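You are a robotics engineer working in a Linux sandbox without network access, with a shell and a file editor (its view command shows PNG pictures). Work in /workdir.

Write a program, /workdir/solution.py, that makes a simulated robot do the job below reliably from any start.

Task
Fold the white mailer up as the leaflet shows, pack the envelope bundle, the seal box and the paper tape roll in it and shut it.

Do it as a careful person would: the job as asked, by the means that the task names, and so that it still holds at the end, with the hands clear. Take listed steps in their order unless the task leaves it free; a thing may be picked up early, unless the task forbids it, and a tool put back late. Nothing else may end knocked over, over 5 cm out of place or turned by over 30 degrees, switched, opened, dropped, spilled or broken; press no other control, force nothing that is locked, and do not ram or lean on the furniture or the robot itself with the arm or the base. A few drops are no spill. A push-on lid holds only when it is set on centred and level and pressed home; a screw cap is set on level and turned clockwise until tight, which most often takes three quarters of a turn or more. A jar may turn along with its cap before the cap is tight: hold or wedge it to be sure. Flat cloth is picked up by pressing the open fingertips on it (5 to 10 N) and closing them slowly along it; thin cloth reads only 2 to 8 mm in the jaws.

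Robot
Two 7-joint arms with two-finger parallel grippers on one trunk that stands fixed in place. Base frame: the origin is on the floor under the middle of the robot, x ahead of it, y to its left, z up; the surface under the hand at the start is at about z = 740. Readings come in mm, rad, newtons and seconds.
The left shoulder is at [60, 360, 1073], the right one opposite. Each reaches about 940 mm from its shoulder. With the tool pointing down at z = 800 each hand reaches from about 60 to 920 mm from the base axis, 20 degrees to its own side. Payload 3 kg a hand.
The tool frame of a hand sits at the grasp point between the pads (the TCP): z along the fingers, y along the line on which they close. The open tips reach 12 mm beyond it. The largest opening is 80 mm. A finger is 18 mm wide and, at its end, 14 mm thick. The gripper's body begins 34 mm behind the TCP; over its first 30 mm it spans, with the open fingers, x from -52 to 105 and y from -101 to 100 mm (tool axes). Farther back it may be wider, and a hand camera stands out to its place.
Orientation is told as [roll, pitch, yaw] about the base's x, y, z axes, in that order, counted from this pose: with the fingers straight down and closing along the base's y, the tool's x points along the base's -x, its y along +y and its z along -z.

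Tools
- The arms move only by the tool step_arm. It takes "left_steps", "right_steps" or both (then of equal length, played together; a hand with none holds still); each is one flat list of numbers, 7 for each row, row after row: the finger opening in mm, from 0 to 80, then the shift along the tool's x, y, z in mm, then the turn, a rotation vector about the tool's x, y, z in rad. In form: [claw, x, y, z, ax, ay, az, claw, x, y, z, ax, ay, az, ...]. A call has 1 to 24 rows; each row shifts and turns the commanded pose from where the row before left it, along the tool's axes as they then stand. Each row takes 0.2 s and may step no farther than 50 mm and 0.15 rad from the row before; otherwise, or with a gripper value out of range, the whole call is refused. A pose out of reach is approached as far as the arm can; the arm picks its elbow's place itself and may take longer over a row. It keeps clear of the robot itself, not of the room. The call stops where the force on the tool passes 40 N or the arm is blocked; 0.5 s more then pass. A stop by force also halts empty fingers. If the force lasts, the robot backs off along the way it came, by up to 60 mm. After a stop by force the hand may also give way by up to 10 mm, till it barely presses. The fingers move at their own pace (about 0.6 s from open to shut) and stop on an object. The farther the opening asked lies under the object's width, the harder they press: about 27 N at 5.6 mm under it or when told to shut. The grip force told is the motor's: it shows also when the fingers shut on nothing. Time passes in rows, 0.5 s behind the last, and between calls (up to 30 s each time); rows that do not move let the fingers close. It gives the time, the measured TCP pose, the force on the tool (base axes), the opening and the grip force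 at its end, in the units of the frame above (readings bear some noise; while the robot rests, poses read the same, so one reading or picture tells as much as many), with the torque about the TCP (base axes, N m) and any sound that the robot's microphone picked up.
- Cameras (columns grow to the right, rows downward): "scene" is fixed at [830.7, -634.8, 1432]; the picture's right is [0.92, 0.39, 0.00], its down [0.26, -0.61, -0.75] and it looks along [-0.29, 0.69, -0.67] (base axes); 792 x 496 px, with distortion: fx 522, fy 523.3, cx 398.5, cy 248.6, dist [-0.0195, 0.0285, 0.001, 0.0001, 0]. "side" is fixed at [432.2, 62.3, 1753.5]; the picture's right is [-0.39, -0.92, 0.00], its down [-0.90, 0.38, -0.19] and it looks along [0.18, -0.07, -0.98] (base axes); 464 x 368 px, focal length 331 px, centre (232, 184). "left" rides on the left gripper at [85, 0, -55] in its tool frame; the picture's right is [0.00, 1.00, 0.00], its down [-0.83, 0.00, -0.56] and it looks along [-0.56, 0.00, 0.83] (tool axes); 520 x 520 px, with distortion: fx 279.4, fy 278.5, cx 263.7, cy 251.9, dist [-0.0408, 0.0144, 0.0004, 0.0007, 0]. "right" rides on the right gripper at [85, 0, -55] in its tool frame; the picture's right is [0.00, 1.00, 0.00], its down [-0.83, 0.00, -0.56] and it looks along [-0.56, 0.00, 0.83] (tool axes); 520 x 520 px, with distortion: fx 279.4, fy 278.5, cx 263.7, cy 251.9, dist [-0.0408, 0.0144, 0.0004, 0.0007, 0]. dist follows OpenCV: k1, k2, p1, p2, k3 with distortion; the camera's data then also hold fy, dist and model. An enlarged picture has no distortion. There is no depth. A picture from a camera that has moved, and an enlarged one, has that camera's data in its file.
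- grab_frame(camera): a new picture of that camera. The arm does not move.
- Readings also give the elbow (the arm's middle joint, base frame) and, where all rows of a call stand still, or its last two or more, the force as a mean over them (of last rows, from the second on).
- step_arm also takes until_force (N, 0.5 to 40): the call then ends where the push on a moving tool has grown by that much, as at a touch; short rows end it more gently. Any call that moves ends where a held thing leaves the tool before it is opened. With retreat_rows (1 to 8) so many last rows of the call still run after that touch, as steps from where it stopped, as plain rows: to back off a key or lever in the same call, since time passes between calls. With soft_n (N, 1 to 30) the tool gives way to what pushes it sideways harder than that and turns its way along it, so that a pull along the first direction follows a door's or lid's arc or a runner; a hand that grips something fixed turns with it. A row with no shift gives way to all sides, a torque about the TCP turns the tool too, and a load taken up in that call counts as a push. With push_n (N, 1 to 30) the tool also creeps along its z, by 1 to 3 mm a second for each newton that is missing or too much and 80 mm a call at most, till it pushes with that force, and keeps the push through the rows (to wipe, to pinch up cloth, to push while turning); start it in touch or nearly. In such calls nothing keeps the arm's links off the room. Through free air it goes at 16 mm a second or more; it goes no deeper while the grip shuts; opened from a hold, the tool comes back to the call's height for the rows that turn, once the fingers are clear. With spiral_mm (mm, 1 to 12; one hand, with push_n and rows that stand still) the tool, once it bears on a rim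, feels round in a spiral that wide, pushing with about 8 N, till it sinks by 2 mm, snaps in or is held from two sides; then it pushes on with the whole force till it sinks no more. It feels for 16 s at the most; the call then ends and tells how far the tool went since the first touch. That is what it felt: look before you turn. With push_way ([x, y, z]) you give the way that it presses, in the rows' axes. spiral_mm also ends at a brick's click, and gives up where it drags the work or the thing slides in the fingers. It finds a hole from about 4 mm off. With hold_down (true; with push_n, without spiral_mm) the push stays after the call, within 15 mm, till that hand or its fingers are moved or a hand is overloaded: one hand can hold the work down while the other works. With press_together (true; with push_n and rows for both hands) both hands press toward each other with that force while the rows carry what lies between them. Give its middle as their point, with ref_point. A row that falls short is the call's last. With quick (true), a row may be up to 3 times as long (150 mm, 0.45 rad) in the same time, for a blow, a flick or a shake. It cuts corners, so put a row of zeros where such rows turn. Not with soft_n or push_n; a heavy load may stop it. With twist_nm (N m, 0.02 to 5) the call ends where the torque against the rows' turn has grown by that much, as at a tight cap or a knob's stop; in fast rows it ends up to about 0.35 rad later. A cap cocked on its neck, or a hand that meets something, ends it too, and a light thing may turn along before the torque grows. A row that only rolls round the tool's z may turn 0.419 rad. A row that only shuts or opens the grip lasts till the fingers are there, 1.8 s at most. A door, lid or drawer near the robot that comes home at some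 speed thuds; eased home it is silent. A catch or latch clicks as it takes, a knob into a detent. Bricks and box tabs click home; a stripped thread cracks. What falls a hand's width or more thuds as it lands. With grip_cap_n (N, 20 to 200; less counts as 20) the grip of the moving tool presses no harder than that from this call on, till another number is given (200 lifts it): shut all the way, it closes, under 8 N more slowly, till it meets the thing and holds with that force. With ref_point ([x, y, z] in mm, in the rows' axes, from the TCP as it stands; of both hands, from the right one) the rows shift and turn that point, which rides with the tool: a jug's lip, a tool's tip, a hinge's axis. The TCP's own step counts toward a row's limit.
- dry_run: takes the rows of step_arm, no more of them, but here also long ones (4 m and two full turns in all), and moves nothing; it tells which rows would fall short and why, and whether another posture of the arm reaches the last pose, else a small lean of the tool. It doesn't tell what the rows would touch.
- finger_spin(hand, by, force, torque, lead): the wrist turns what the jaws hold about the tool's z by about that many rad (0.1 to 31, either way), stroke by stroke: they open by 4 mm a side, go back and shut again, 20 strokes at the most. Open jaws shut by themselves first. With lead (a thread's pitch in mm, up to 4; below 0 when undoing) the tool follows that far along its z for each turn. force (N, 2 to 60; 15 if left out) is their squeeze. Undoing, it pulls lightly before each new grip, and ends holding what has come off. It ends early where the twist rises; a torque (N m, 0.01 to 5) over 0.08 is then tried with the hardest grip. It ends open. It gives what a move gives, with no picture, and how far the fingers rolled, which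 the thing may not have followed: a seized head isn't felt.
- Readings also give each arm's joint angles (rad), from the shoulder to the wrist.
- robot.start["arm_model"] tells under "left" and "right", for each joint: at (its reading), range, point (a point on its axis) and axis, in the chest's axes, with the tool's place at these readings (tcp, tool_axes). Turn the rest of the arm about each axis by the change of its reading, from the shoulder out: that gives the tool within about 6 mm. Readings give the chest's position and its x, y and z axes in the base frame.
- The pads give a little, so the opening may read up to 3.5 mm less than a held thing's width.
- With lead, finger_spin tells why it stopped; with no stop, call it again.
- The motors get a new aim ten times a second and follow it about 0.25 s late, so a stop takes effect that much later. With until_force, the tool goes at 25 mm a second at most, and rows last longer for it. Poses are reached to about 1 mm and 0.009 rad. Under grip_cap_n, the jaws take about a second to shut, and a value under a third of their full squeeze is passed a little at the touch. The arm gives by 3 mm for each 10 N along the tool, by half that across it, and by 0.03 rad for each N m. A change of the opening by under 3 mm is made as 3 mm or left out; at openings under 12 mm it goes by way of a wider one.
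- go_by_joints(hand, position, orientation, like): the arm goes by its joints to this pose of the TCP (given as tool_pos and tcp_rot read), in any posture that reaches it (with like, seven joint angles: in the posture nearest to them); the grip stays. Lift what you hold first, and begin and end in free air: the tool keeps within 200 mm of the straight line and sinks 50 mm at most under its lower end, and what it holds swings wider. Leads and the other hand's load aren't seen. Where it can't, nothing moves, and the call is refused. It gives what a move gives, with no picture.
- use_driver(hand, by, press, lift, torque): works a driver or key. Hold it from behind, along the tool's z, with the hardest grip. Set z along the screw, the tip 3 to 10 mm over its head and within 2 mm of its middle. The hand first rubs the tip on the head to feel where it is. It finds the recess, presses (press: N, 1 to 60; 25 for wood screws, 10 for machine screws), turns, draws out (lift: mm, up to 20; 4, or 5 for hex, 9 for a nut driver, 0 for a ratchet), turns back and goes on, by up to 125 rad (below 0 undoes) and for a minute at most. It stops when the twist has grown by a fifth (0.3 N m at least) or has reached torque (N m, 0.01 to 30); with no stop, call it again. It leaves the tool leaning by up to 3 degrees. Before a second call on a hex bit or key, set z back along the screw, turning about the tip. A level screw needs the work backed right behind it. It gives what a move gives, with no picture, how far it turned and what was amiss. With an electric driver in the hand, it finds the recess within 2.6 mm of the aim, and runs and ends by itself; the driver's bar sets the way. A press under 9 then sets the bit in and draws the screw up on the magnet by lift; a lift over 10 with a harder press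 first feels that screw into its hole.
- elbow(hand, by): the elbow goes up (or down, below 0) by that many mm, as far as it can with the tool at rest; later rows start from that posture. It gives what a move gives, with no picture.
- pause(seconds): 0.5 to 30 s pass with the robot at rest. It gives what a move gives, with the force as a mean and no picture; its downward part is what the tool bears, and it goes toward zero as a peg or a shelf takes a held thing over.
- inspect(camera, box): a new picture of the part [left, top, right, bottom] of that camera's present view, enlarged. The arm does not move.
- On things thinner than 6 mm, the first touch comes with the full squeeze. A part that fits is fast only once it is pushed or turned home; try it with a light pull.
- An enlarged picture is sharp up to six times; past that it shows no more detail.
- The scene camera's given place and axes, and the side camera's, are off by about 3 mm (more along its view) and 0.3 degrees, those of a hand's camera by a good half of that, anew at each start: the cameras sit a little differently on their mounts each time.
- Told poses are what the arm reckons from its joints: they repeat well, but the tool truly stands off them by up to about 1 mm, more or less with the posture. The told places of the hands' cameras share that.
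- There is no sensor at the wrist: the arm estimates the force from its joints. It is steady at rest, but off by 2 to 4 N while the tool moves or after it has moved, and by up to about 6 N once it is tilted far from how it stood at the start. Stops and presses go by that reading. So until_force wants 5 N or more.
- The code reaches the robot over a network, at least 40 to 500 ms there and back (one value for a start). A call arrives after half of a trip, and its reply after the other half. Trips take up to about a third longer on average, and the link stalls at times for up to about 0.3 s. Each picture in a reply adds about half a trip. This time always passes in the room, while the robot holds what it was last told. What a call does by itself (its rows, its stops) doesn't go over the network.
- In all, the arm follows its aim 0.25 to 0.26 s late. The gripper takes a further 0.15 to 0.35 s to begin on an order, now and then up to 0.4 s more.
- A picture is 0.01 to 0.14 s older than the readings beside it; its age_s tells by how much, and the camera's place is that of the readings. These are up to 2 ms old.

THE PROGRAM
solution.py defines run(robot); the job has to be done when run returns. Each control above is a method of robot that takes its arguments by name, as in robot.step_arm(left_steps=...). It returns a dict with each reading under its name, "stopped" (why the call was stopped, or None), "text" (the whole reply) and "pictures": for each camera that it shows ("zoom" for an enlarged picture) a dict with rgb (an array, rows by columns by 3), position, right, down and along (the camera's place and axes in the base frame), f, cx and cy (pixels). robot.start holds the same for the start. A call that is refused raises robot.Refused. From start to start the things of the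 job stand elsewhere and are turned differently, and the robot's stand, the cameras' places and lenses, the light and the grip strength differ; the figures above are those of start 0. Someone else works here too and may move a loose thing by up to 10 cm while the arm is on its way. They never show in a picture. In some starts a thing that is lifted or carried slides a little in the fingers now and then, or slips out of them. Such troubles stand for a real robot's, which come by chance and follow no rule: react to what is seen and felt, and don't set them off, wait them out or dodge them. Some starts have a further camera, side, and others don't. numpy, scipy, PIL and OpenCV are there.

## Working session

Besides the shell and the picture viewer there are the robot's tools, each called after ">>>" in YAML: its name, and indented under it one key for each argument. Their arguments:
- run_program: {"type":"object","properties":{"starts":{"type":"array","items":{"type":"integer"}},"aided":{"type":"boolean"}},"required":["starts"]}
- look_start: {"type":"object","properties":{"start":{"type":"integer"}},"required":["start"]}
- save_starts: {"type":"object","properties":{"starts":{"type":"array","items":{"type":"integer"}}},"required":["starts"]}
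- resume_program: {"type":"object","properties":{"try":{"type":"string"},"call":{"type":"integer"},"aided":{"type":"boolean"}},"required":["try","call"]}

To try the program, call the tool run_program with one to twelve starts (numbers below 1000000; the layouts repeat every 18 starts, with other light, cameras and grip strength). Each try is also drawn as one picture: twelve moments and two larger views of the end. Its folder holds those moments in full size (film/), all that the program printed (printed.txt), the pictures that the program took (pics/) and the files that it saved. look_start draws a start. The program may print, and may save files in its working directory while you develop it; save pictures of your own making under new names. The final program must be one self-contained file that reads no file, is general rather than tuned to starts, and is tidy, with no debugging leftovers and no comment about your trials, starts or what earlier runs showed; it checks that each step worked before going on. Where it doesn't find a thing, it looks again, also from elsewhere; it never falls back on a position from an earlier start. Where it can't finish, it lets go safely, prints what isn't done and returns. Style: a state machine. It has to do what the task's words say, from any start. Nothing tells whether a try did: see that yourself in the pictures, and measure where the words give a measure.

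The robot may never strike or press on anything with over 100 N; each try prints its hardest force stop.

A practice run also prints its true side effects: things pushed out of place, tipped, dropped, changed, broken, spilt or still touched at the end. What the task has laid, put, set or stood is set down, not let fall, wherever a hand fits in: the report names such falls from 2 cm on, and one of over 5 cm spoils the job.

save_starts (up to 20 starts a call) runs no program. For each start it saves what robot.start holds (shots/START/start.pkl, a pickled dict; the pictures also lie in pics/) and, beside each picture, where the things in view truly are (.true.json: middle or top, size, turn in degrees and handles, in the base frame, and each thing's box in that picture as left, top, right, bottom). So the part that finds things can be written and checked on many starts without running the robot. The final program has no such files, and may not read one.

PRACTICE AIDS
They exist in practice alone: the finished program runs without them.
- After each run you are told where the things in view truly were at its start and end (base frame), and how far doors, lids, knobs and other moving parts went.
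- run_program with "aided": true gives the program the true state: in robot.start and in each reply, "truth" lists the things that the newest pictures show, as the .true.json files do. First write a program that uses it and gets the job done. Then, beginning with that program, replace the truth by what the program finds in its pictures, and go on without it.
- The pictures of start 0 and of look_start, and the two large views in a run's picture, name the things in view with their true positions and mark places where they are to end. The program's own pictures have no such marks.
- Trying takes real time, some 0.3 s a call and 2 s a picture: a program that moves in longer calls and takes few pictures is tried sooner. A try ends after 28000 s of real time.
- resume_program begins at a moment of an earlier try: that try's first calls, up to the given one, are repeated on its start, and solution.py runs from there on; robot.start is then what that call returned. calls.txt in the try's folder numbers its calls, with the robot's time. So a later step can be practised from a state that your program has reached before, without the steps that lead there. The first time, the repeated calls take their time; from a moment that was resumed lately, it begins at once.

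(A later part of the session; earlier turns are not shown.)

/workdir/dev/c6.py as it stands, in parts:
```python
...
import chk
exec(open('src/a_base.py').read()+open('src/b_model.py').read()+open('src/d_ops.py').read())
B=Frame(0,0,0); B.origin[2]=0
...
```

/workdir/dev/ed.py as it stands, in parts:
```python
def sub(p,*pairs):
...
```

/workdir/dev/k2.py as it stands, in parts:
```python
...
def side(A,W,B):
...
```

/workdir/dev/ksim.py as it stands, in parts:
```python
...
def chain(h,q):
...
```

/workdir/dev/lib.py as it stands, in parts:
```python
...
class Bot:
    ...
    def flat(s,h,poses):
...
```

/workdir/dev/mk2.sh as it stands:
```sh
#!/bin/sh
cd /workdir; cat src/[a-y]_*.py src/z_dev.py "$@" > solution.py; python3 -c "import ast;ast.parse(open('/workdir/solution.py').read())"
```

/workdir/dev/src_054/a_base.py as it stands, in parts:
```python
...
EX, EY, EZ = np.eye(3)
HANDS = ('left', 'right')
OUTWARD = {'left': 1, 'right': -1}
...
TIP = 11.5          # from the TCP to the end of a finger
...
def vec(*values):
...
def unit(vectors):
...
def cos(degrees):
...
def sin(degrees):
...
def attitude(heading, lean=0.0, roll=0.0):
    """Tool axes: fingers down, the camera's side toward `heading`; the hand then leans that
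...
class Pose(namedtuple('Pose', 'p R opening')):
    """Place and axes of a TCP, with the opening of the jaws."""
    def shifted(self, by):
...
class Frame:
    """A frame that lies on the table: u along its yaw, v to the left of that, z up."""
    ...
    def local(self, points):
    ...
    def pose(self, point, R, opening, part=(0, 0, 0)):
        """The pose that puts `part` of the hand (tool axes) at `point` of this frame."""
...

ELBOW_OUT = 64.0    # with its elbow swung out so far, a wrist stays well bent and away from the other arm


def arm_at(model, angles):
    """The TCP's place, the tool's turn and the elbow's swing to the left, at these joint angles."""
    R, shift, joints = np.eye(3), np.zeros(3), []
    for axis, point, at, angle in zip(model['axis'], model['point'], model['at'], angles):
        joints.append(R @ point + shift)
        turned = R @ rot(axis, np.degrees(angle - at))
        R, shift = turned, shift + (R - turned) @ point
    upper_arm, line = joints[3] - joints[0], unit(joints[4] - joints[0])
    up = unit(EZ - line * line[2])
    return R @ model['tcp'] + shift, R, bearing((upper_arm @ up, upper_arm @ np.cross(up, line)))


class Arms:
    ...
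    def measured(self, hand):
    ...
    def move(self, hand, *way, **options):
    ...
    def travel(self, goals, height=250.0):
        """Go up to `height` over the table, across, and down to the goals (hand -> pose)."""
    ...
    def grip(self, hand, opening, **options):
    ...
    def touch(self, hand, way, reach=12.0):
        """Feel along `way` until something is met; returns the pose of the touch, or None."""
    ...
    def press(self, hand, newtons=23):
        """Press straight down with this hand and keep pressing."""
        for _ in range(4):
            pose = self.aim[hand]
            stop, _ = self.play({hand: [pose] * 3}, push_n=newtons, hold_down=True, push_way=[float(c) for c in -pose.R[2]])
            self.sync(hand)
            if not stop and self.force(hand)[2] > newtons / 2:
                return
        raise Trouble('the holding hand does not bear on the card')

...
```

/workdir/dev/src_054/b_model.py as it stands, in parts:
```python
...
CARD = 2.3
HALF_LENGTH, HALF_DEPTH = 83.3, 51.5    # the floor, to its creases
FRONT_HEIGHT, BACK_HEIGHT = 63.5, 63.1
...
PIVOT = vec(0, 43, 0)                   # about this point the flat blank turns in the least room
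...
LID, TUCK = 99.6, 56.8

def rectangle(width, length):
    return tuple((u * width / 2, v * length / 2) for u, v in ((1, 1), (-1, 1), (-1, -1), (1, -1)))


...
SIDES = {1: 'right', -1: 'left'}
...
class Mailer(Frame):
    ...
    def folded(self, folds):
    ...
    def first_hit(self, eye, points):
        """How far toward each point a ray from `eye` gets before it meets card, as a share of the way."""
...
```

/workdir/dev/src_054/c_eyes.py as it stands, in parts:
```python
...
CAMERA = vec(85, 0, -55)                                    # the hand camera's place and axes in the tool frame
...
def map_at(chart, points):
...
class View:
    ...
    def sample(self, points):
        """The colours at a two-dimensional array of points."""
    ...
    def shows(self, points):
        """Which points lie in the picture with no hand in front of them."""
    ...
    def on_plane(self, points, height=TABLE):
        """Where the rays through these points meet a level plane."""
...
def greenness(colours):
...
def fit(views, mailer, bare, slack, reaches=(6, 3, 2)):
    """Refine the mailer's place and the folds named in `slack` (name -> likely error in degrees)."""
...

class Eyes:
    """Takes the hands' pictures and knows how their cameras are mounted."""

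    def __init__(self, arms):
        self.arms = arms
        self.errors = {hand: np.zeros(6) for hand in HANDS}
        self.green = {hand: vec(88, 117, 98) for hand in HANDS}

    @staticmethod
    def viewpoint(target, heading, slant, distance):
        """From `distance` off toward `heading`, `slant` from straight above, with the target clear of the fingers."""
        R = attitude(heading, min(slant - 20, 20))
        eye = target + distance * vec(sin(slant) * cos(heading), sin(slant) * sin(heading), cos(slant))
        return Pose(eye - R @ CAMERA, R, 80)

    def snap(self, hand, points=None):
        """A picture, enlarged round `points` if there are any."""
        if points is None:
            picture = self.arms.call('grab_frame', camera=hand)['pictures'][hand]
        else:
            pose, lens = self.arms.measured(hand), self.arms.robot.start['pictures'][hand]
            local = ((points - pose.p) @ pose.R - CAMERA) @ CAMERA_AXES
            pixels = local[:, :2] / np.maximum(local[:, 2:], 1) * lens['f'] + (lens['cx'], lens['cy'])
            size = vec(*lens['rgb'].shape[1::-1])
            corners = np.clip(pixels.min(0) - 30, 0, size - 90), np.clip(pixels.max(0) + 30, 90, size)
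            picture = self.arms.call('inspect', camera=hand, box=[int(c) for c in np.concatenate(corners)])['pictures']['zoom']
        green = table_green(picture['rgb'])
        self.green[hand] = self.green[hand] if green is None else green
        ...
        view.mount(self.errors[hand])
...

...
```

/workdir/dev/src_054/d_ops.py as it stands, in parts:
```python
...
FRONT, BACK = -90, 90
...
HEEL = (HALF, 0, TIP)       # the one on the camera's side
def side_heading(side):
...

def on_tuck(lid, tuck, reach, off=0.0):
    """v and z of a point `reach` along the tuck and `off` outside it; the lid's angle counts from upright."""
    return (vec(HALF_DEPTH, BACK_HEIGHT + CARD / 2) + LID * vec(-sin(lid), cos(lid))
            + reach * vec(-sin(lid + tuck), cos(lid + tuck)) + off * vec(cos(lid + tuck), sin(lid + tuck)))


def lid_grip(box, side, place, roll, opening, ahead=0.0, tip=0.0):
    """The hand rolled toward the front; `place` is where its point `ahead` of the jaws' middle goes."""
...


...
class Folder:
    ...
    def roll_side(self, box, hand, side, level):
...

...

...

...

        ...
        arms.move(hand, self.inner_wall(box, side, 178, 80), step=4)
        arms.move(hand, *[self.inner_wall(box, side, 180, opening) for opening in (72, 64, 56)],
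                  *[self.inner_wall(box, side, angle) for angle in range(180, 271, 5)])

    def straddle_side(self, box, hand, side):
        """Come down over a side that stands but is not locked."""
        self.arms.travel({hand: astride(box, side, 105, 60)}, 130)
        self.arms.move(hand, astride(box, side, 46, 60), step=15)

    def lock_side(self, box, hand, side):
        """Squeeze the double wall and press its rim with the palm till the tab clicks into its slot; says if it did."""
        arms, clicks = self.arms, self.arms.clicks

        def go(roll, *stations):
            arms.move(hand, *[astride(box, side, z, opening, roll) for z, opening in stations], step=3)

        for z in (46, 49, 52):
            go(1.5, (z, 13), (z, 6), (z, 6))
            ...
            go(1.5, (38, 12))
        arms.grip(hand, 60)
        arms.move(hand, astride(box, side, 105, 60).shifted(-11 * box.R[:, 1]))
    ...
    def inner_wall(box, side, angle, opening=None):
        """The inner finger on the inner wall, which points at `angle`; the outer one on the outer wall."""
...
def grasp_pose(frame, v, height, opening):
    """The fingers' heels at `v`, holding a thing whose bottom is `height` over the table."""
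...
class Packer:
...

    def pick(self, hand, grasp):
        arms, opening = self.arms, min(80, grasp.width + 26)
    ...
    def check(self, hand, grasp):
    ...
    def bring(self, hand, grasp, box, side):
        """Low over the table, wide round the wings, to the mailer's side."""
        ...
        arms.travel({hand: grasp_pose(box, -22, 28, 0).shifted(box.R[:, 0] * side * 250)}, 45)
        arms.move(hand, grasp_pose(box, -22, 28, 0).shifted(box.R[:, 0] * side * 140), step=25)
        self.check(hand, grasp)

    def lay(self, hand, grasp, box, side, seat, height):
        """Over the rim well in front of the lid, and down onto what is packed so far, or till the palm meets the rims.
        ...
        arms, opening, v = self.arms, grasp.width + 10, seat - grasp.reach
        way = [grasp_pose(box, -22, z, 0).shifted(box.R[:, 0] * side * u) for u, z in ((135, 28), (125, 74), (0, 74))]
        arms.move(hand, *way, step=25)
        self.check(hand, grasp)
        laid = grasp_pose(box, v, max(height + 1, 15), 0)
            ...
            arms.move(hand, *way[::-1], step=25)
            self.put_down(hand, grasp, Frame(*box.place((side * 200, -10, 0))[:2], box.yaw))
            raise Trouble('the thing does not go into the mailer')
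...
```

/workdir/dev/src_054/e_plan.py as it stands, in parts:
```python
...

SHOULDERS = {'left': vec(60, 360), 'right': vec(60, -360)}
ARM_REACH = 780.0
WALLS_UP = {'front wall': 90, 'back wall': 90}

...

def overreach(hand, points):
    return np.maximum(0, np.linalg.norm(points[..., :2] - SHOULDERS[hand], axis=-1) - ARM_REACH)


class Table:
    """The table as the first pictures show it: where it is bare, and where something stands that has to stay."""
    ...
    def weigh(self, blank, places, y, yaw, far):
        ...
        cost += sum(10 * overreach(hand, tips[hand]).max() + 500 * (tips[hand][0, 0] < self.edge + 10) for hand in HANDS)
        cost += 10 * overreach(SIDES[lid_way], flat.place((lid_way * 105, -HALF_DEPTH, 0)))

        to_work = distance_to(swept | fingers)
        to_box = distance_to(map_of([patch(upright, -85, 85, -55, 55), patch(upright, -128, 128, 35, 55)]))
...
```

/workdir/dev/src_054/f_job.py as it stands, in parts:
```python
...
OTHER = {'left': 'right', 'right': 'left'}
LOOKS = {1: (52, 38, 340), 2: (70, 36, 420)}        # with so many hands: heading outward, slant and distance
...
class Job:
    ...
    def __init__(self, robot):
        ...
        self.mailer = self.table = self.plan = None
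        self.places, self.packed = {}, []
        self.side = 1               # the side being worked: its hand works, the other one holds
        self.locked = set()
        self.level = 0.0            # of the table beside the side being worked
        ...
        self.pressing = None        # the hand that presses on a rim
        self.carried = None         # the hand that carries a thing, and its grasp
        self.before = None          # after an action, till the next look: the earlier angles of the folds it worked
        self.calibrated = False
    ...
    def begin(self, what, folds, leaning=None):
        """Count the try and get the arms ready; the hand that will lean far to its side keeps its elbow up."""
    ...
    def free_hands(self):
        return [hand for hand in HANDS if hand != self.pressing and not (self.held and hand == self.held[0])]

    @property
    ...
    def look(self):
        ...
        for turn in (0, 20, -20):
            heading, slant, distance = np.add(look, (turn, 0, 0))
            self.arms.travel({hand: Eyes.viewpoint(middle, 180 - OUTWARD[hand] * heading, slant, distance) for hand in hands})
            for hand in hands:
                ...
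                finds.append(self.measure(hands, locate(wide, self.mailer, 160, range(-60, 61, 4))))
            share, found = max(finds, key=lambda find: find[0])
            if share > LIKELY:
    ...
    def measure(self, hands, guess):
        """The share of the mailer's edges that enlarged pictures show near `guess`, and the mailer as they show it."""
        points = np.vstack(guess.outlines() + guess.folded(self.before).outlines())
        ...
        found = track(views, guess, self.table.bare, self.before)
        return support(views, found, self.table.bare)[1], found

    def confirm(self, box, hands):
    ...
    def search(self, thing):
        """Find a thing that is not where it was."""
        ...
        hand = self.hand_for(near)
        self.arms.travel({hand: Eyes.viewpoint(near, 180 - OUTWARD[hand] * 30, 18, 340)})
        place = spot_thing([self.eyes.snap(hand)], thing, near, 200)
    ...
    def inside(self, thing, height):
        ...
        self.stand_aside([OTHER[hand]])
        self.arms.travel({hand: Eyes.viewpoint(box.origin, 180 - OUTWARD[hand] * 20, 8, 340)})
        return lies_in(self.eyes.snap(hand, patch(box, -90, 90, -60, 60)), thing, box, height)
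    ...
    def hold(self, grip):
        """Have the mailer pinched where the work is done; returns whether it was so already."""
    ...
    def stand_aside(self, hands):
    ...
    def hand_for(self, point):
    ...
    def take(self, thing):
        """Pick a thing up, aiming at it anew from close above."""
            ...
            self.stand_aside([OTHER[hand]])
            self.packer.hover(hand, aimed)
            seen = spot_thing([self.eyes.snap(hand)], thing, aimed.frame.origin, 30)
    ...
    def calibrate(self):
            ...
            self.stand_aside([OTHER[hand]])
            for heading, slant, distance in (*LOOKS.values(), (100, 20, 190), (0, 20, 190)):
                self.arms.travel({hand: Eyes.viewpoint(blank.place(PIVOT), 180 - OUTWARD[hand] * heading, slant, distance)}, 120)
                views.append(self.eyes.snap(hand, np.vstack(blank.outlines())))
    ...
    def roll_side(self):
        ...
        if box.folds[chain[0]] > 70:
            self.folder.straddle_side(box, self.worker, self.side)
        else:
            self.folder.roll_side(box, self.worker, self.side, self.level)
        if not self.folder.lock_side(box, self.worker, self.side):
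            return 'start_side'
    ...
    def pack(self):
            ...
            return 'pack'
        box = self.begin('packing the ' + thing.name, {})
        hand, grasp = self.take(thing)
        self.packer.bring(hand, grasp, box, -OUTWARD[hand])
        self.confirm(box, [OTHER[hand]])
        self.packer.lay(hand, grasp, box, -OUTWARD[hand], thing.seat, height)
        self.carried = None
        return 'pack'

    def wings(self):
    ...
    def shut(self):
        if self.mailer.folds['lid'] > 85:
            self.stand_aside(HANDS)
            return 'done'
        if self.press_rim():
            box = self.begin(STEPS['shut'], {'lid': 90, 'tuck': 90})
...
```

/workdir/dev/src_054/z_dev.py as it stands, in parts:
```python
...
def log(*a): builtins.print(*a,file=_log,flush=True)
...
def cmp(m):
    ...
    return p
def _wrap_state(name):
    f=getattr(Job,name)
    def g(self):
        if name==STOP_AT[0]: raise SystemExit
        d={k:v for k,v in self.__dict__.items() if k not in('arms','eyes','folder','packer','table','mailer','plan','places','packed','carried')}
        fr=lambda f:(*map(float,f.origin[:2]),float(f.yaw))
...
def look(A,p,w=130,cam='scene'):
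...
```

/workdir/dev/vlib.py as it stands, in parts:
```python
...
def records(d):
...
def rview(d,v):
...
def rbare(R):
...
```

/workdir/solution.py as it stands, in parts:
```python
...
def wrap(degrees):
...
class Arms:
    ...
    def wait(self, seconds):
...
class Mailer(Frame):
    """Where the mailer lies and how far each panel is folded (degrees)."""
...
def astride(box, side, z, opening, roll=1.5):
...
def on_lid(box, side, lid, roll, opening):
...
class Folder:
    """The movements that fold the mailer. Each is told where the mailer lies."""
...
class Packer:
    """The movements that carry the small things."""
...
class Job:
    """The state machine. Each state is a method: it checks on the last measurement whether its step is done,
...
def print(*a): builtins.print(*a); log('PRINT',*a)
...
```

```bash
cd /workdir && python3 dev/locks.py 054; python3 dev/locks.py 053
```

```text
start127 R (0.0,-0.4,-0.1) o9:71/109t0 z46o9:72/108 z46o12:70/107 z33o11:70/107 z33o12:71/106 z33o11:70/107 z33o12:71/106 z33o10:70/108 z33o12:70/108 z33o10:70/109 z32o13:86/93* z38o13:87/93 z38o60:87/93 z105o60:87/93
start127 L (-1.3,0.4,-0.4) o17:86/80t1 z46o13:74/99 z49o10:70/108 z49o12:70/107 z34o11:70/107 z34o12:70/107 z34o11:70/107 z34o12:71/106 z34o9:74/106 z32o12:91/88* z38o12:91/89 z38o60:91/89 z105o60:91/89
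start129 L (-0.3,0.4,0.3) o10:71/109t0 z46o9:70/110 z46o12:70/106 z33o11:70/107 z33o12:71/107 z33o11:70/108 z33o12:71/107 z33o9:74/106 z32o12:81/98* z38o12:81/98 z38o60:81/98 z105o60:81/98
start129 R (-0.1,0.5,0.2) o15:80/88t1 z46o9:69/111 z46o12:71/105 z34o11:70/107 z34o12:71/107 z34o11:70/107 z34o12:71/107 z33o9:80/100 z32o12:91/88* z38o12:90/89 z38o60:90/89 z105o60:90/89
start132 L (-0.5,1.6,0.3) o10:70/108t0 z46o9:71/109 z46o12:70/106 z34o9:72/108 z32o12:88/91* z38o12:88/91 z38o60:88/91 z105o60:88/91
start132 R (-0.4,0.8,0.2) o18:89/76t0 z47o16:85/82 z49o14:78/92 z52o12:73/100 z53o60:73/101 z105o60:73/100
start132 R (-0.1,6.7,0.5)
start132 R (-0.6,0.7,0.1)
start132 R (-0.4,0.9,-0.1)
start134 L (0.6,1.1,-0.1) o11:70/107t0 z46o9:70/110 z47o12:70/108 z36o9:73/107 z34o12:90/90* z39o12:89/90 z39o60:89/90 z106o60:89/90
start134 R (0.3,0.3,-0.1) o14:76/95t1 z46o9:79/102 z46o12:79/100 z32o9:89/92* z32o12:90/90 z38o12:90/90 z38o60:90/90 z106o60:90/90
start135 R (-0.5,-0.4,0.1) o13:73/100t0 z47o23:68/97 z46o9:71/109 z46o11:70/106 z32o10:86/95* z32o12:88/91 z38o12:88/91 z38o60:88/91 z105o60:88/91
start135 L (-1.6,0.6,0.1) o17:87/79t1 z46o14:76/95 z49o10:70/108 z49o12:70/108 z33o10:70/108 z33o12:70/108 z33o11:70/108 z33o12:70/108 z33o9:76/104 z31o12:90/89* z39o12:90/89 z38o60:90/89 z105o60:90/89
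start137 R (-0.6,-0.4,-0.1) o12:72/103t0 z46o9:70/110 z46o12:70/105 z34o12:71/105 z34o12:71/105 z33o12:71/106 z33o12:70/106 z33o10:70/108 z34o13:70/109 z33o9:74/106 z32o12:86/94* z38o12:86/93 z38o60:86/93 z105o60:86/93
start137 L (-0.4,0.9,-0.1) o17:86/80t1 z46o10:72/108 z46o12:72/102 z33o10:70/108 z33o10:70/108 z33o11:70/106 z33o13:71/106 z33o10:70/109 z31o12:90/89* z38o12:90/89 z38o60:90/89 z105o60:90/89
start138 R (-0.3,-0.1,-0.1) o12:70/105t0 z46o9:70/110 z46o12:69/105 z34o12:71/104 z34o12:71/104 z34o10:70/108 z34o12:70/108 z34o9:72/108 z32o12:83/96* z38o12:84/95 z38o60:84/95 z105o60:84/95
start138 L (-1.6,-0.1,-0.2) o17:86/80t1 z46o13:70/109 z46o9:70/110 z46o12:70/106 z33o9:74/106 z31o12:89/90* z38o12:89/90 z38o60:89/90 z105o60:89/90
start139 R (0.0,0.1,-0.2) o10:72/108t0 z46o9:74/106 z46o12:74/105 z32o10:86/94* z31o12:88/91 z38o12:88/91 z38o60:88/91 z105o60:88/91
start139 L (-0.4,0.2,-0.5) o18:89/76t1 z47o15:80/89 z50o12:72/103 z50o12:71/104 z34o12:71/104 z34o13:71/104 z34o12:71/104 z34o12:71/104 z34o9:73/107 z34o9:74/106 z32o12:90/89* z38o12:90/89 z37o60:90/89 z105o60:90/89
start141 R (0.3,0.1,0.0) o12:72/103t0 z46o10:70/108 z46o12:70/106 z34o12:71/104 z34o12:71/104 z34o11:70/107 z33o10:70/109 z33o10:70/109 z32o9:83/97* z31o12:91/88 z38o12:91/88 z38o60:91/88 z104o60:91/88
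start141 L (-1.2,0.1,-0.5) o17:87/79t1 z47o11:70/106 z46o12:70/107 z33o10:70/108 z33o10:70/108 z34o10:72/108 z32o13:86/93* z39o13:86/93 z38o60:86/93 z105o60:86/93
start142 R (-0.8,-2.5,-0.4) o10:70/109t0 z46o9:70/110 z46o13:69/107 z33o10:76/104 z32o12:86/94* z38o12:86/93 z38o59:86/93 z105o59:86/93
start142 L (-0.7,-1.5,-0.8) o18:90/74t1 z45o9:69/111 z45o9:70/111 z34o10:70/108 z34o12:70/108 z34o11:70/108 z34o12:70/108 z34o9:75/106 z32o12:92/88* z38o12:92/88 z38o60:92/88 z105o60:92/88
start143 R (0.7,-0.9,-0.1) o12:71/104t1 z46o9:71/109 z46o12:70/107 z33o10:70/109 z32o12:89/90* z38o12:89/90 z38o60:89/90 z105o60:89/90
start143 L (0.0,-0.4,-0.3) o17:84/84t1 z46o14:75/97 z48o10:71/109 z49o13:73/101 z34o9:73/107 z32o12:91/89* z38o12:91/89 z38o60:91/89 z104o60:91/89
start108 R (0.9,-1.0,-0.4) o13:74/99t0 z46o9:71/109 z46o12:70/106 z34o10:70/108 z34o13:71/108 z34o11:70/107 z34o12:71/107 z33o9:75/105 z32o12:90/89* z38o12:89/90 z38o60:89/90 z105o60:89/90
start108 L (-0.4,0.2,0.0) o16:83/84t1 z45o10:72/108 z46o9:71/109 z32o10:88/93* z32o12:89/90 z38o12:89/90 z38o60:89/90 z105o60:89/90
start110 L (-0.5,0.6,0.4) o12:71/105t0 z46o9:70/110 z46o13:69/106 z34o10:70/108 z34o13:71/107 z34o11:70/107 z34o12:71/107 z33o9:79/101 z32o12:87/92* z38o12:88/91 z38o60:88/91 z105o60:88/91
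start110 R (-1.8,-0.7,-0.3) o18:88/78t0 z46o13:73/99 z49o9:71/109 z49o12:70/109 z34o10:70/108 z34o13:70/108 z34o10:70/108 z34o12:71/108 z33o9:81/99* z32o12:92/88 z38o13:91/88 z38o60:91/88 z105o60:91/88
start112 R (-1.6,-0.0,-0.2) o11:70/107t0 z46o9:71/109 z47o12:70/105 z34o9:72/109 z32o12:86/93* z38o12:87/93 z38o60:87/93 z106o60:87/93
start112 L (-1.4,0.3,-0.2) o17:88/78t1 z46o9:73/107 z46o12:70/107 z34o9:73/107 z32o12:90/90* z39o12:90/90 z39o60:90/90 z105o60:90/90
start113 R (1.0,-1.2,-0.3) o9:70/110t0 z46o9:69/111 z46o12:69/107 z34o9:72/108 z32o12:90/90* z38o12:90/90 z38o60:90/90 z105o60:90/90
start113 L (-0.3,-0.9,-0.4) o17:88/77t1 z48o9:68/112 z48o12:71/105 z34o9:71/109 z32o12:89/90* z40o12:89/90 z40o60:89/90 z106o60:89/90
start115 L (-0.2,-0.1,-0.0) o11:70/105t1 z46o9:69/111 z46o10:70/110 z34o9:70/110 z32o12:88/92* z38o12:88/92 z38o60:88/92 z105o60:88/92
start115 R (1.0,-0.6,0.1) o17:86/79t1 z48o13:75/96 z50o9:71/110 z50o13:70/108 z34o10:70/108 z34o12:70/108 z34o10:70/108 z33o12:70/108 z34o9:74/106 z32o12:91/88* z39o12:90/89 z39o60:90/89 z106o60:90/89
start116 L (0.2,1.2,0.1) o12:71/104t1 z46o9:70/110 z47o13:69/107 z34o9:72/109 z32o12:86/93* z38o12:86/94 z38o60:86/94 z106o60:86/94
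start116 R (-1.0,-0.0,0.5) o10:70/107t0 z46o9:71/109 z46o12:70/109 z33o9:74/107 z31o12:91/88* z38o12:91/88 z38o60:91/88 z105o60:91/88
start118 L (0.3,0.2,0.3) o9:70/110t0 z46o9:70/110 z46o12:70/106 z34o10:70/108 z34o12:70/108 z34o10:70/108 z34o12:70/108 z34o9:75/106 z32o12:88/92* z38o12:89/91 z38o60:89/91 z106o60:89/91
start118 R (-1.0,-1.4,-0.1) o18:88/77t1 z46o9:70/110 z46o12:70/107 z34o10:70/108 z34o12:71/108 z34o10:70/108 z34o12:70/108 z34o9:73/107 z32o12:90/89* z39o12:90/89 z38o60:90/89 z106o60:90/89
start120 R (-0.4,-1.5,-0.1) o10:70/109t0 z46o9:71/109 z46o12:70/109 z34o9:73/108 z32o12:85/94* z38o12:85/94 z38o60:85/94 z105o60:85/94
start120 L (-0.2,-0.8,-0.1) o10:74/107t0 z46o9:77/103 z46o12:78/102 z32o9:89/92* z32o12:89/90 z38o12:89/90 z38o60:89/90 z105o60:89/90
```

```bash
cd /workdir && cat > /tmp/e.py <<'EOF'
exec(open('/workdir/dev/ed.py').read())
sub('a_base.py',
("""ELBOW_OUT = 64.0 ""","""SHOULDERS = {'left': vec(60, 360), 'right': vec(60, -360)}
ARM_REACH = 780.0   # from the shoulder, seen from above, with the fingers pointing down
ELBOW_OUT = 64.0 """),
("""def arm_at(model, angles):""",'''def overreach(hand, points):
    return np.maximum(0, np.linalg.norm(points[..., :2] - SHOULDERS[hand], axis=-1) - ARM_REACH)


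def arm_at(model, angles):'''))
sub('e_plan.py',
("""SHOULDERS = {'left': vec(60, 360), 'right': vec(60, -360)}
ARM_REACH = 780.0
""",""),
(("def overreach(","class Table"),""),
("""        cost += 10 * overreach(SIDES[lid_way], flat.place((lid_way * 105, -HALF_DEPTH, 0)))
""","""        cost += 10 * overreach(SIDES[lid_way], flat.place((lid_way * 105, -HALF_DEPTH, 0)))
        cost += 10 * overreach(SIDES[-lid_way], flat.place((0, 45, 0)))
"""))
sub('b_model.py',
("""def rectangle(width""",'''def on_tuck(lid, tuck, reach, off=0.0):
    """v and z of a point `reach` along the tuck and `off` outside it; the lid's angle counts from upright."""
    return (vec(HALF_DEPTH, BACK_HEIGHT + CARD / 2) + LID * vec(-sin(lid), cos(lid))
            + reach * vec(-sin(lid + tuck), cos(lid + tuck)) + off * vec(cos(lid + tuck), sin(lid + tuck)))


def rectangle(width'''))
sub('c_eyes.py',
("""class Eyes:""",'''def lies_flush(views, mailer, bare):
    """Is the lid right down? If so, the table shows where the corners of a raised lid would be."""
    shut = fit(views, mailer.folded({'lid': 91, 'tuck': 88}), bare, {}, (4, 2))
    corners = shut.place([[(u, *on_tuck(lid, 0, -back)) for lid in range(74, 85, 2) for back in (3, 8, 13, 18)]
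                          for u in (-70, 70)])
    green = []
    for view in views:
        free = np.isinf(shut.first_hit(view.eye, corners - 1.5 * EZ)) & map_at(bare, view.on_plane(corners))
        green += list(greenness(view.sample(corners))[free & view.shows(corners)] > 0.5)
    return len(green) >= 6 and np.mean(green) > 0.75


class Eyes:'''),
(("    def viewpoint(","    def snap("),'''    def viewpoint(hand, target, outward, slant, distance):
        """From `distance` off and `slant` from straight above, `outward` round from the robot to this hand's side.
        The target is clear of the fingers."""
        heading = 180 - OUTWARD[hand] * outward
        R = attitude(heading, min(slant - 20, 20))
        place = target + distance * vec(sin(slant) * cos(heading), sin(slant) * sin(heading), cos(slant)) - R @ CAMERA
        away = unit(vec(*place[:2] - SHOULDERS[hand], 0))
        return Pose(place - away * overreach(hand, place + 40 * away), R, 80)

'''))
sub('d_ops.py',
(("def on_tuck(","def lid_grip("),""),
("""        arms.move(hand, *[self.inner_wall(box, side, 180, opening) for opening in (72, 64, 56)],
                  *[self.inner_wall(box, side, angle) for angle in range(180, 271, 5)])
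""","""        arms.move(hand, *[self.inner_wall(box, side, 180, opening) for opening in (72, 64, 56)],
                  *[self.inner_wall(box, side, angle) for angle in range(180, 271, 5)])

    def catch_side(self, box, hand, side, outer):
        \"\"\"Roll up a side that has sprung half open: the outer finger sets it upright, the inner one comes over it.\"\"\"
        def at(angle, opening=80, roll=30):
            point = side * (HALF_LENGTH + 52 * cos(angle) + 1.9 * sin(angle)), -9, 52 * sin(angle)
            return box.pose(point, attitude(FRONT, 0, -side * roll), opening, (0, -side * opening / 2, TIP))

        outside = at(outer - 10).shifted(box.R[:, 0] * side * 25)
        self.arms.travel({hand: outside.shifted(EZ * 50)}, 150)
        self.arms.move(hand, outside, step=15)
        self.arms.move(hand, *map(at, np.linspace(outer - 10, 90, 12)), step=6)
        self.arms.move(hand, *[at(90, opening) for opening in (72, 64, 56, 50, 50)])
        self.arms.move(hand, *[self.inner_wall(box, side, angle) for angle in range(180, 271, 5)], turn=0.04)
"""),
(("        for z in (46, 49, 52):","        arms.grip(hand, 60)"),'''        def squeeze():
            """Work the inner wall in until only its tab is left to go."""
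            for z in (46, 49, 52) * 3:
                go(1.5, (z, 13), (z, 6), (z, 6))
                if arms.measured(hand).opening < 12:
                    break
            return 7.3 < arms.measured(hand).opening < 13.5

        def press(roll):
            """Under the palm, the squeeze slides the tab over the floor to its slot."""
            go(roll, (35, 12), (28.5, 12), *[(28.5, 6)] * 3)
            go(roll, (25.5, 6), *[(25.5, 12)] * 3)

        for rolls in ((1.5, 0, 3.5, 0), (-1.5, 1.5, 3.5, 0), (1.5, 5, 0, -2.5)):
            if arms.clicks == clicks and squeeze():
                arms.grip(hand, 12)
                for roll in rolls:
                    if arms.clicks == clicks:
                        press(roll)
                go(1.5, (38, 12))
'''),
("""    def pick(self, hand, grasp):""",'''    def drag(self, hand, thing, place, box, side):
        """Draw a thing away from the mailer's side, with the fingertips on its top."""
        u, v, _ = box.local(place.origin)
        on_top = box.pose((u + side * 6, v, thing.height), attitude(side_heading(side), 28), 18, HEEL)
        self.arms.travel({hand: on_top.shifted(EZ * 8)}, 130)
        touched = self.arms.touch(hand, -EZ, 14)
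        if touched:
            end = touched.shifted(box.R[:, 0] * (side * 225 - u) - EZ)
            self.arms.move(hand, touched.shifted(-EZ), end, end.shifted(EZ * 15), step=6)

    def pick(self, hand, grasp):'''),
("""        arms.move(hand, grasp_pose(box, -22, 28, 0).shifted(box.R[:, 0] * side * 140), step=25)
        self.check(hand, grasp)
""",""),
("""        way = [grasp_pose(box, -22, z, 0).shifted(box.R[:, 0] * side * u) for u, z in ((135, 28), (125, 74), (0, 74))]
        arms.move(hand, *way, step=25)
""","""        way = [grasp_pose(box, -22, z, 0).shifted(box.R[:, 0] * side * u) for u, z in ((140, 28), (125, 74), (0, 74))]
        self.check(hand, grasp)
        arms.move(hand, *way, step=25)
"""),
("box.place((side * 200, -10, 0))","box.place((side * 230, -10, 0))"))
sub('f_job.py',
("""        self.places, self.packed = {}, []
""","""        self.places, self.packed = {}, []
        self.views = []             # those in which the mailer was last measured
"""),
("""        return [hand for hand in HANDS if hand != self.pressing and not (self.held and hand == self.held[0])]
""","""        busy = [self.pressing] + [hold[0] for hold in (self.held, self.carried) if hold]
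        return [hand for hand in HANDS if hand not in busy]
"""),
("Eyes.viewpoint(middle, 180 - OUTWARD[hand] * heading, slant, distance)","Eyes.viewpoint(hand, middle, *np.add(look, (turn, 0, 0)))"),
("            heading, slant, distance = np.add(look, (turn, 0, 0))\n",""),
("share, found = max(finds","share, found, self.views = max(finds"),
('''        """The share of the mailer's edges that enlarged pictures show near `guess`, and the mailer as they show it."""''',
 '''        """The share of the mailer's edges that show near `guess`, the mailer as measured, and the enlarged views."""'''),
("self.table.bare)[1], found\n","self.table.bare)[1], found, views\n"),
("Eyes.viewpoint(near, 180 - OUTWARD[hand] * 30, 18, 340)","Eyes.viewpoint(hand, near, 30, 18, 340)"),
("Eyes.viewpoint(box.origin, 180 - OUTWARD[hand] * 20, 8, 340)","Eyes.viewpoint(hand, box.origin, 20, 8, 340)"),
("for heading, slant, distance in (*LOOKS.values()","for look in (*LOOKS.values()"),
("Eyes.viewpoint(blank.place(PIVOT), 180 - OUTWARD[hand] * heading, slant, distance)","Eyes.viewpoint(hand, blank.place(PIVOT), *look)"),
(("        for _ in range(4):\n            hand = self.hand_for(self.places[thing].origin)","            self.packer.hover"),'''        for _ in range(6):
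            hand = self.hand_for(self.places[thing].origin)
            self.stand_aside([OTHER[hand]])
            u, v, _ = self.mailer.local(self.places[thing].origin)
            if self.locked and HALF_LENGTH < abs(u) < 190 and abs(v) < 70:
                self.packer.drag(hand, thing, self.places[thing], self.mailer, np.sign(u))
                self.places[thing] = self.search(thing)
                continue
            aimed = self.table.grasp(thing, self.places[thing], hand, others, self.mailer)
'''),
("""            self.folder.straddle_side(box, self.worker, self.side)
""","""            self.folder.straddle_side(box, self.worker, self.side)
        elif box.folds[chain[0]] > 35:
            self.folder.catch_side(box, self.worker, self.side, box.folds[chain[0]])
"""),
(("        box = self.begin('packing the '","        self.carried = None\n        return 'pack'"),'''        self.begin('packing the ' + thing.name, {})
        hand, grasp = self.take(thing)
        self.packer.bring(hand, grasp, self.mailer, -OUTWARD[hand])
        self.places[thing] = Frame(*self.arms.aim[hand].p[:2], self.mailer.yaw)
        self.look()
        self.stand_aside([OTHER[hand]])
        self.packer.lay(hand, grasp, self.mailer, -OUTWARD[hand], thing.seat, height)
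'''),
("""        if self.mailer.folds['lid'] > 85:
            self.stand_aside(HANDS)
            return 'done'
""","""        if self.mailer.folds['lid'] > 60 and not self.pressing:
            self.stand_aside(HANDS)
            if self.mailer.folds['lid'] > 72 and lies_flush(self.views, self.mailer, self.table.bare):
                return 'done'
"""))
sub('z_dev.py',("'packed','carried')","'packed','carried','views')"),
("def _wrap_state(name):","""_flush=lies_flush
def lies_flush(views,m,bare):
    r=_flush(views,m,bare); log('  FLUSH',r,cmp(m),_TR.get('lid',{}).get('now')); return r
def _wrap_state(name):"""))
EOF
python3 /tmp/e.py && cat dev/v4.py && sed -n 1,60p dev/ksim.py | cut -c1-220; ls shots | head -50
```

```text
exec(open('/workdir/dev/vlib.py').read())
ims=[]
for s in (1,3,6,10,12,16):
    d=pickle.load(open(f'/workdir/runs/045_start{s}/survey.pkl','rb')); V=[mkview(x) for x in d][:4]
    T={t['name']:t for x in d for t in x[4]}; t=T['white mailer']; t0=time.time()
    M=Mailer(*t['centre'][:2],t['yaw']); pl={th:Frame(*T[th.name]['centre'][:2],T[th.name]['yaw']) for th in THINGS}
    tb=Table(V,M,pl); t1=time.time(); P=tb.plan(M,pl)
    print(s,tb.edge,tb.back(0),P.flat.origin[:2],P.flat.yaw,P.upright.origin[:2],P.corners,{k.colour:v.origin[:2] for k,v in P.parking.items()},round(t1-t0,1),round(time.time()-t1,1))
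    im=np.uint8(np.where(tb.bare[...,None],(60,120,80),np.where(tb.to_fixed[...,None]==0,(200,200,200),(0,0,0)))).copy()
    def poly(os,c):
        for o in os: cv2.polylines(im,[np.round((o[:,:2]-MAP_CORNER)/CELL)[:,::-1].astype(np.int32)],True,c,1)
    poly(M.outlines(),(255,255,255)); poly(M.at(P.flat).outlines(),(255,255,0)); poly(M.folded(WALLS_UP).at(P.upright).outlines(),(0,255,255))
    poly([footprint(k,v) for k,v in pl.items()],(255,255,255)); poly([footprint(k,v) for k,v in P.parking.items()],(255,0,0))
    ims.append(im[::-1,::-1])
save(ims,2)
exec(open('/workdir/dev/vlib.py').read()); exec(open('/workdir/dev/kin.py').read())
M=pickle.load(open('/workdir/shots/0/start.pkl','rb'))['arm_model']
def rod(a,t):
    K=np.array([[0,-a[2],a[1]],[a[2],0,-a[0]],[-a[1],a[0],0]]); return np.eye(3)+np.sin(t)*K+(1-np.cos(t))*K@K
_M={h:(unit(np.array(M[h]['axis'])),np.array(M[h]['point']),np.array(M[h]['at']),np.array(M[h]['tcp']),np.array(M[h]['tool_axes']).T,np.array(M[h]['range'])) for h in HANDS}
def ffk(h,q):
    ax,pt,at,tcp,T0,_=_M[h]; R,t=np.eye(3),vec(0,0,1073); pts=np.zeros((7,3)); axs=np.zeros((7,3))
    for i in range(7):
        pts[i]=R@pt[i]+t; axs[i]=R@ax[i]; T=rod(ax[i],q[i]-at[i]); t=t+R@(pt[i]-T@pt[i]); R=R@T
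    return R@tcp+t,R@T0,pts,axs
def dls(h,q,pose,n=2,lam=0.02,w=0.3):
    lo,hi=_M[h][5].T
    for _ in range(n):
        p,R,pts,axs=ffk(h,q); D=pose.R@R.T
        e=np.concatenate([(pose.p-p)/1000,w*0.5*vec(D[2,1]-D[1,2],D[0,2]-D[2,0],D[1,0]-D[0,1])])
        J=np.vstack([np.cross(axs,p-pts).T/1000,w*axs.T])
        q=np.clip(q+J.T@np.linalg.solve(J@J.T+lam**2*np.eye(6),e),lo,hi)
    return q
def segd(a,b,c,d):
    s=np.linspace(0,1,8)[:,None]; return np.linalg.norm((a+(b-a)*s)[:,None]-(c+(d-c)*s)[None],axis=-1).min()
def chain(h,q):
    p,R,pts,ax=ffk(h,q); top=p-R[:,2]*207; s=np.linspace(0,1,7)[:,None]
    return np.vstack([a+(b-a)*s for a,b in((pts[3],pts[4]),(pts[4]+70*ax[5],(pts[3]+pts[4])/2),(pts[4],top),(top-R[:,2]*45,p-R[:,2]*110))])
def gap(ql,qr): return np.linalg.norm(chain('left',ql)[:,None]-chain('right',qr)[None],axis=-1).min()
if __name__=='__main__' and sys.argv[1:]==['t']:
    print('blocked gap',gap(vec(0.913, 0.702, -0.415, 1.93, 2.787, -0.133, -2.147),vec(0.658, 0.534, 0.026, 2.19, 0.956, 0.3, -1.789)))
    B=Frame(560,40,-90)
    for h,side,q0,q1 in(('left',-1,[-0.77, 0.84, 0.96, 2.12, -0.34, 0.18, -0.86],[1.32, 0.5, -0.73, 2.36, 0.96, -0.02, -0.24]),('right',1,[-0.57, 0.85, 0.89, 2.04, -0.47, 0.15, -0.62],[1.45, 0.59, -0.8, 2.28, 0.62, 0.06,
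        way=[ear_push(B,side,*p).shifted(EZ*90) for p in BACK_EAR_WAY]; q=vec(*q0)
        for a,b in zip(way,way[1:]):
            for s in np.linspace(0,1,7)[1:]: q=dls(h,q,a.toward(b,s),4,.005)
        print(q,q1)
    R=[k for kind,n,k in records('047_start1') if kind=='joints']
    print('min gaps 047',sorted((round(gap(vec(*k['left'][0]),vec(*k['right'][0]))),k['at']) for k in R)[:6])
    for h in HANDS:
        for a,b in zip(R,R[1:]):
            P=[Pose(vec(*k[h][2]),Rotation.from_euler('xyz',k[h][3]).as_matrix()@DOWN,0) for k in(a,b)]
            if np.linalg.norm(P[0].p-P[1].p)<200: continue
            q=vec(*a[h][0])
            for s in np.linspace(0,1,30)[1:]: q=dls(h,q,P[0].toward(P[1],s))
            print(h[0],b['at'],*[round(swivel(h,ffk(h,x)[2])) for x in(vec(*a[h][0]),q,vec(*b[h][0]))],end='; ')
0
1
10
11
12
13
14
15
16
17
2
3
4
5
6
7
8
9
```

```bash
cd /workdir && cat > dev/inj.py <<'EOF'
# practice-only fault injection
def run(robot):
    H=int(abs(robot.start['left_tool_pos'][0]*10+robot.start['right_tool_pos'][1]*10)); n=Counter(); log('HASH',H%2,H//2%3,H//6%4,H//24%2)
    lock,lay,press,carry=Folder.lock_side,Packer.lay,Folder.press_lid,Folder.carry
    def _lock(self,box,hand,side):
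        n['lock']+=1
        if n['lock']==1+H%2:
            log('INJECT lock'); self.arms.move(hand,astride(box,side,52,25),step=3); self.arms.grip(hand,60); self.arms.move(hand,astride(box,side,105,60).shifted(-11*box.R[:,1])); return False
        return lock(self,box,hand,side)
    def _lay(self,hand,grasp,box,side,seat,height):
        n['lay']+=1
        if n['lay']==1+H//2%3:
            log('INJECT drop'); self.arms.move(hand,grasp_pose(box,-22,28,0).shifted(box.R[:,0]*side*(140,165)[H%2]),step=25); self.arms.grip(hand,grasp.width+15)
        return lay(self,hand,grasp,box,side,seat,height)
    def _press(self,box,hand,side,lid):
        n['press']+=1
        if n['press']>1: return press(self,box,hand,side,lid)
        to=(71,78,83,87)[H//6%4]; log('INJECT lid',to)
        self.arms.move(hand,*[on_lid(box,side,a,0,60) for a in np.linspace(lid,to,12)]); self.arms.wait(3); self.arms.move(hand,on_lid(box,side,to,0,60).shifted(EZ*60),step=10)
    def _carry(self,box,goal,hand,grip):
        n['carry']+=1
        if n['carry']==1 and H//24%2: log('INJECT carry'); goal=Frame(goal.origin[0]+15,goal.origin[1]+box.origin[1]*0-45*np.sign(goal.origin[1]),goal.yaw+wrap(box.yaw-goal.yaw)*0.25)
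        return carry(self,box,goal,hand,grip)
    Folder.lock_side,Packer.lay,Folder.press_lid,Folder.carry=_lock,_lay,_press,_carry
    Job(robot).run()
EOF
dev/mk2.sh dev/inj.py && python3 -m pyflakes solution.py 2>/dev/null | head; python3 - <<'EOF'
exec(open('/workdir/dev/vlib.py').read())
for d in sorted(glob.glob('/workdir/runs/054*')):
    d=d.split('/')[-1]; R=records(d); bare=rbare(R)
    for kind,n,k in R:
        if kind=='track' and k['prior'][3]['lid']>60 and len(k['views'])==2:
            V=[rview(d,v) for v in k['views']]; m=Mailer(*k['got']); print(d[-3:],round(m.folds['lid']),lies_flush(V,m,bare),end='; ')
print(Eyes.viewpoint('left',vec(643,-180,740),0,20,190).p, Eyes.viewpoint('left',vec(543,-80,740),0,20,190).p)
EOF
```

```text
127 85 True; 129 83 True; 129 80 True; 129 84 True; 129 83 True; 138 80 True; 138 81 True; 138 81 True; 138 82 True; 141 81 True; 141 83 True; 141 82 True; 141 82 True; 142 84 True; 142 84 True; 142 84 True; 142 84 True; 143 84 True; 143 83 True; 143 83 True; 143 83 True; [ 611.27 -133.66  863.54] [563.02 -80.   863.54]
```

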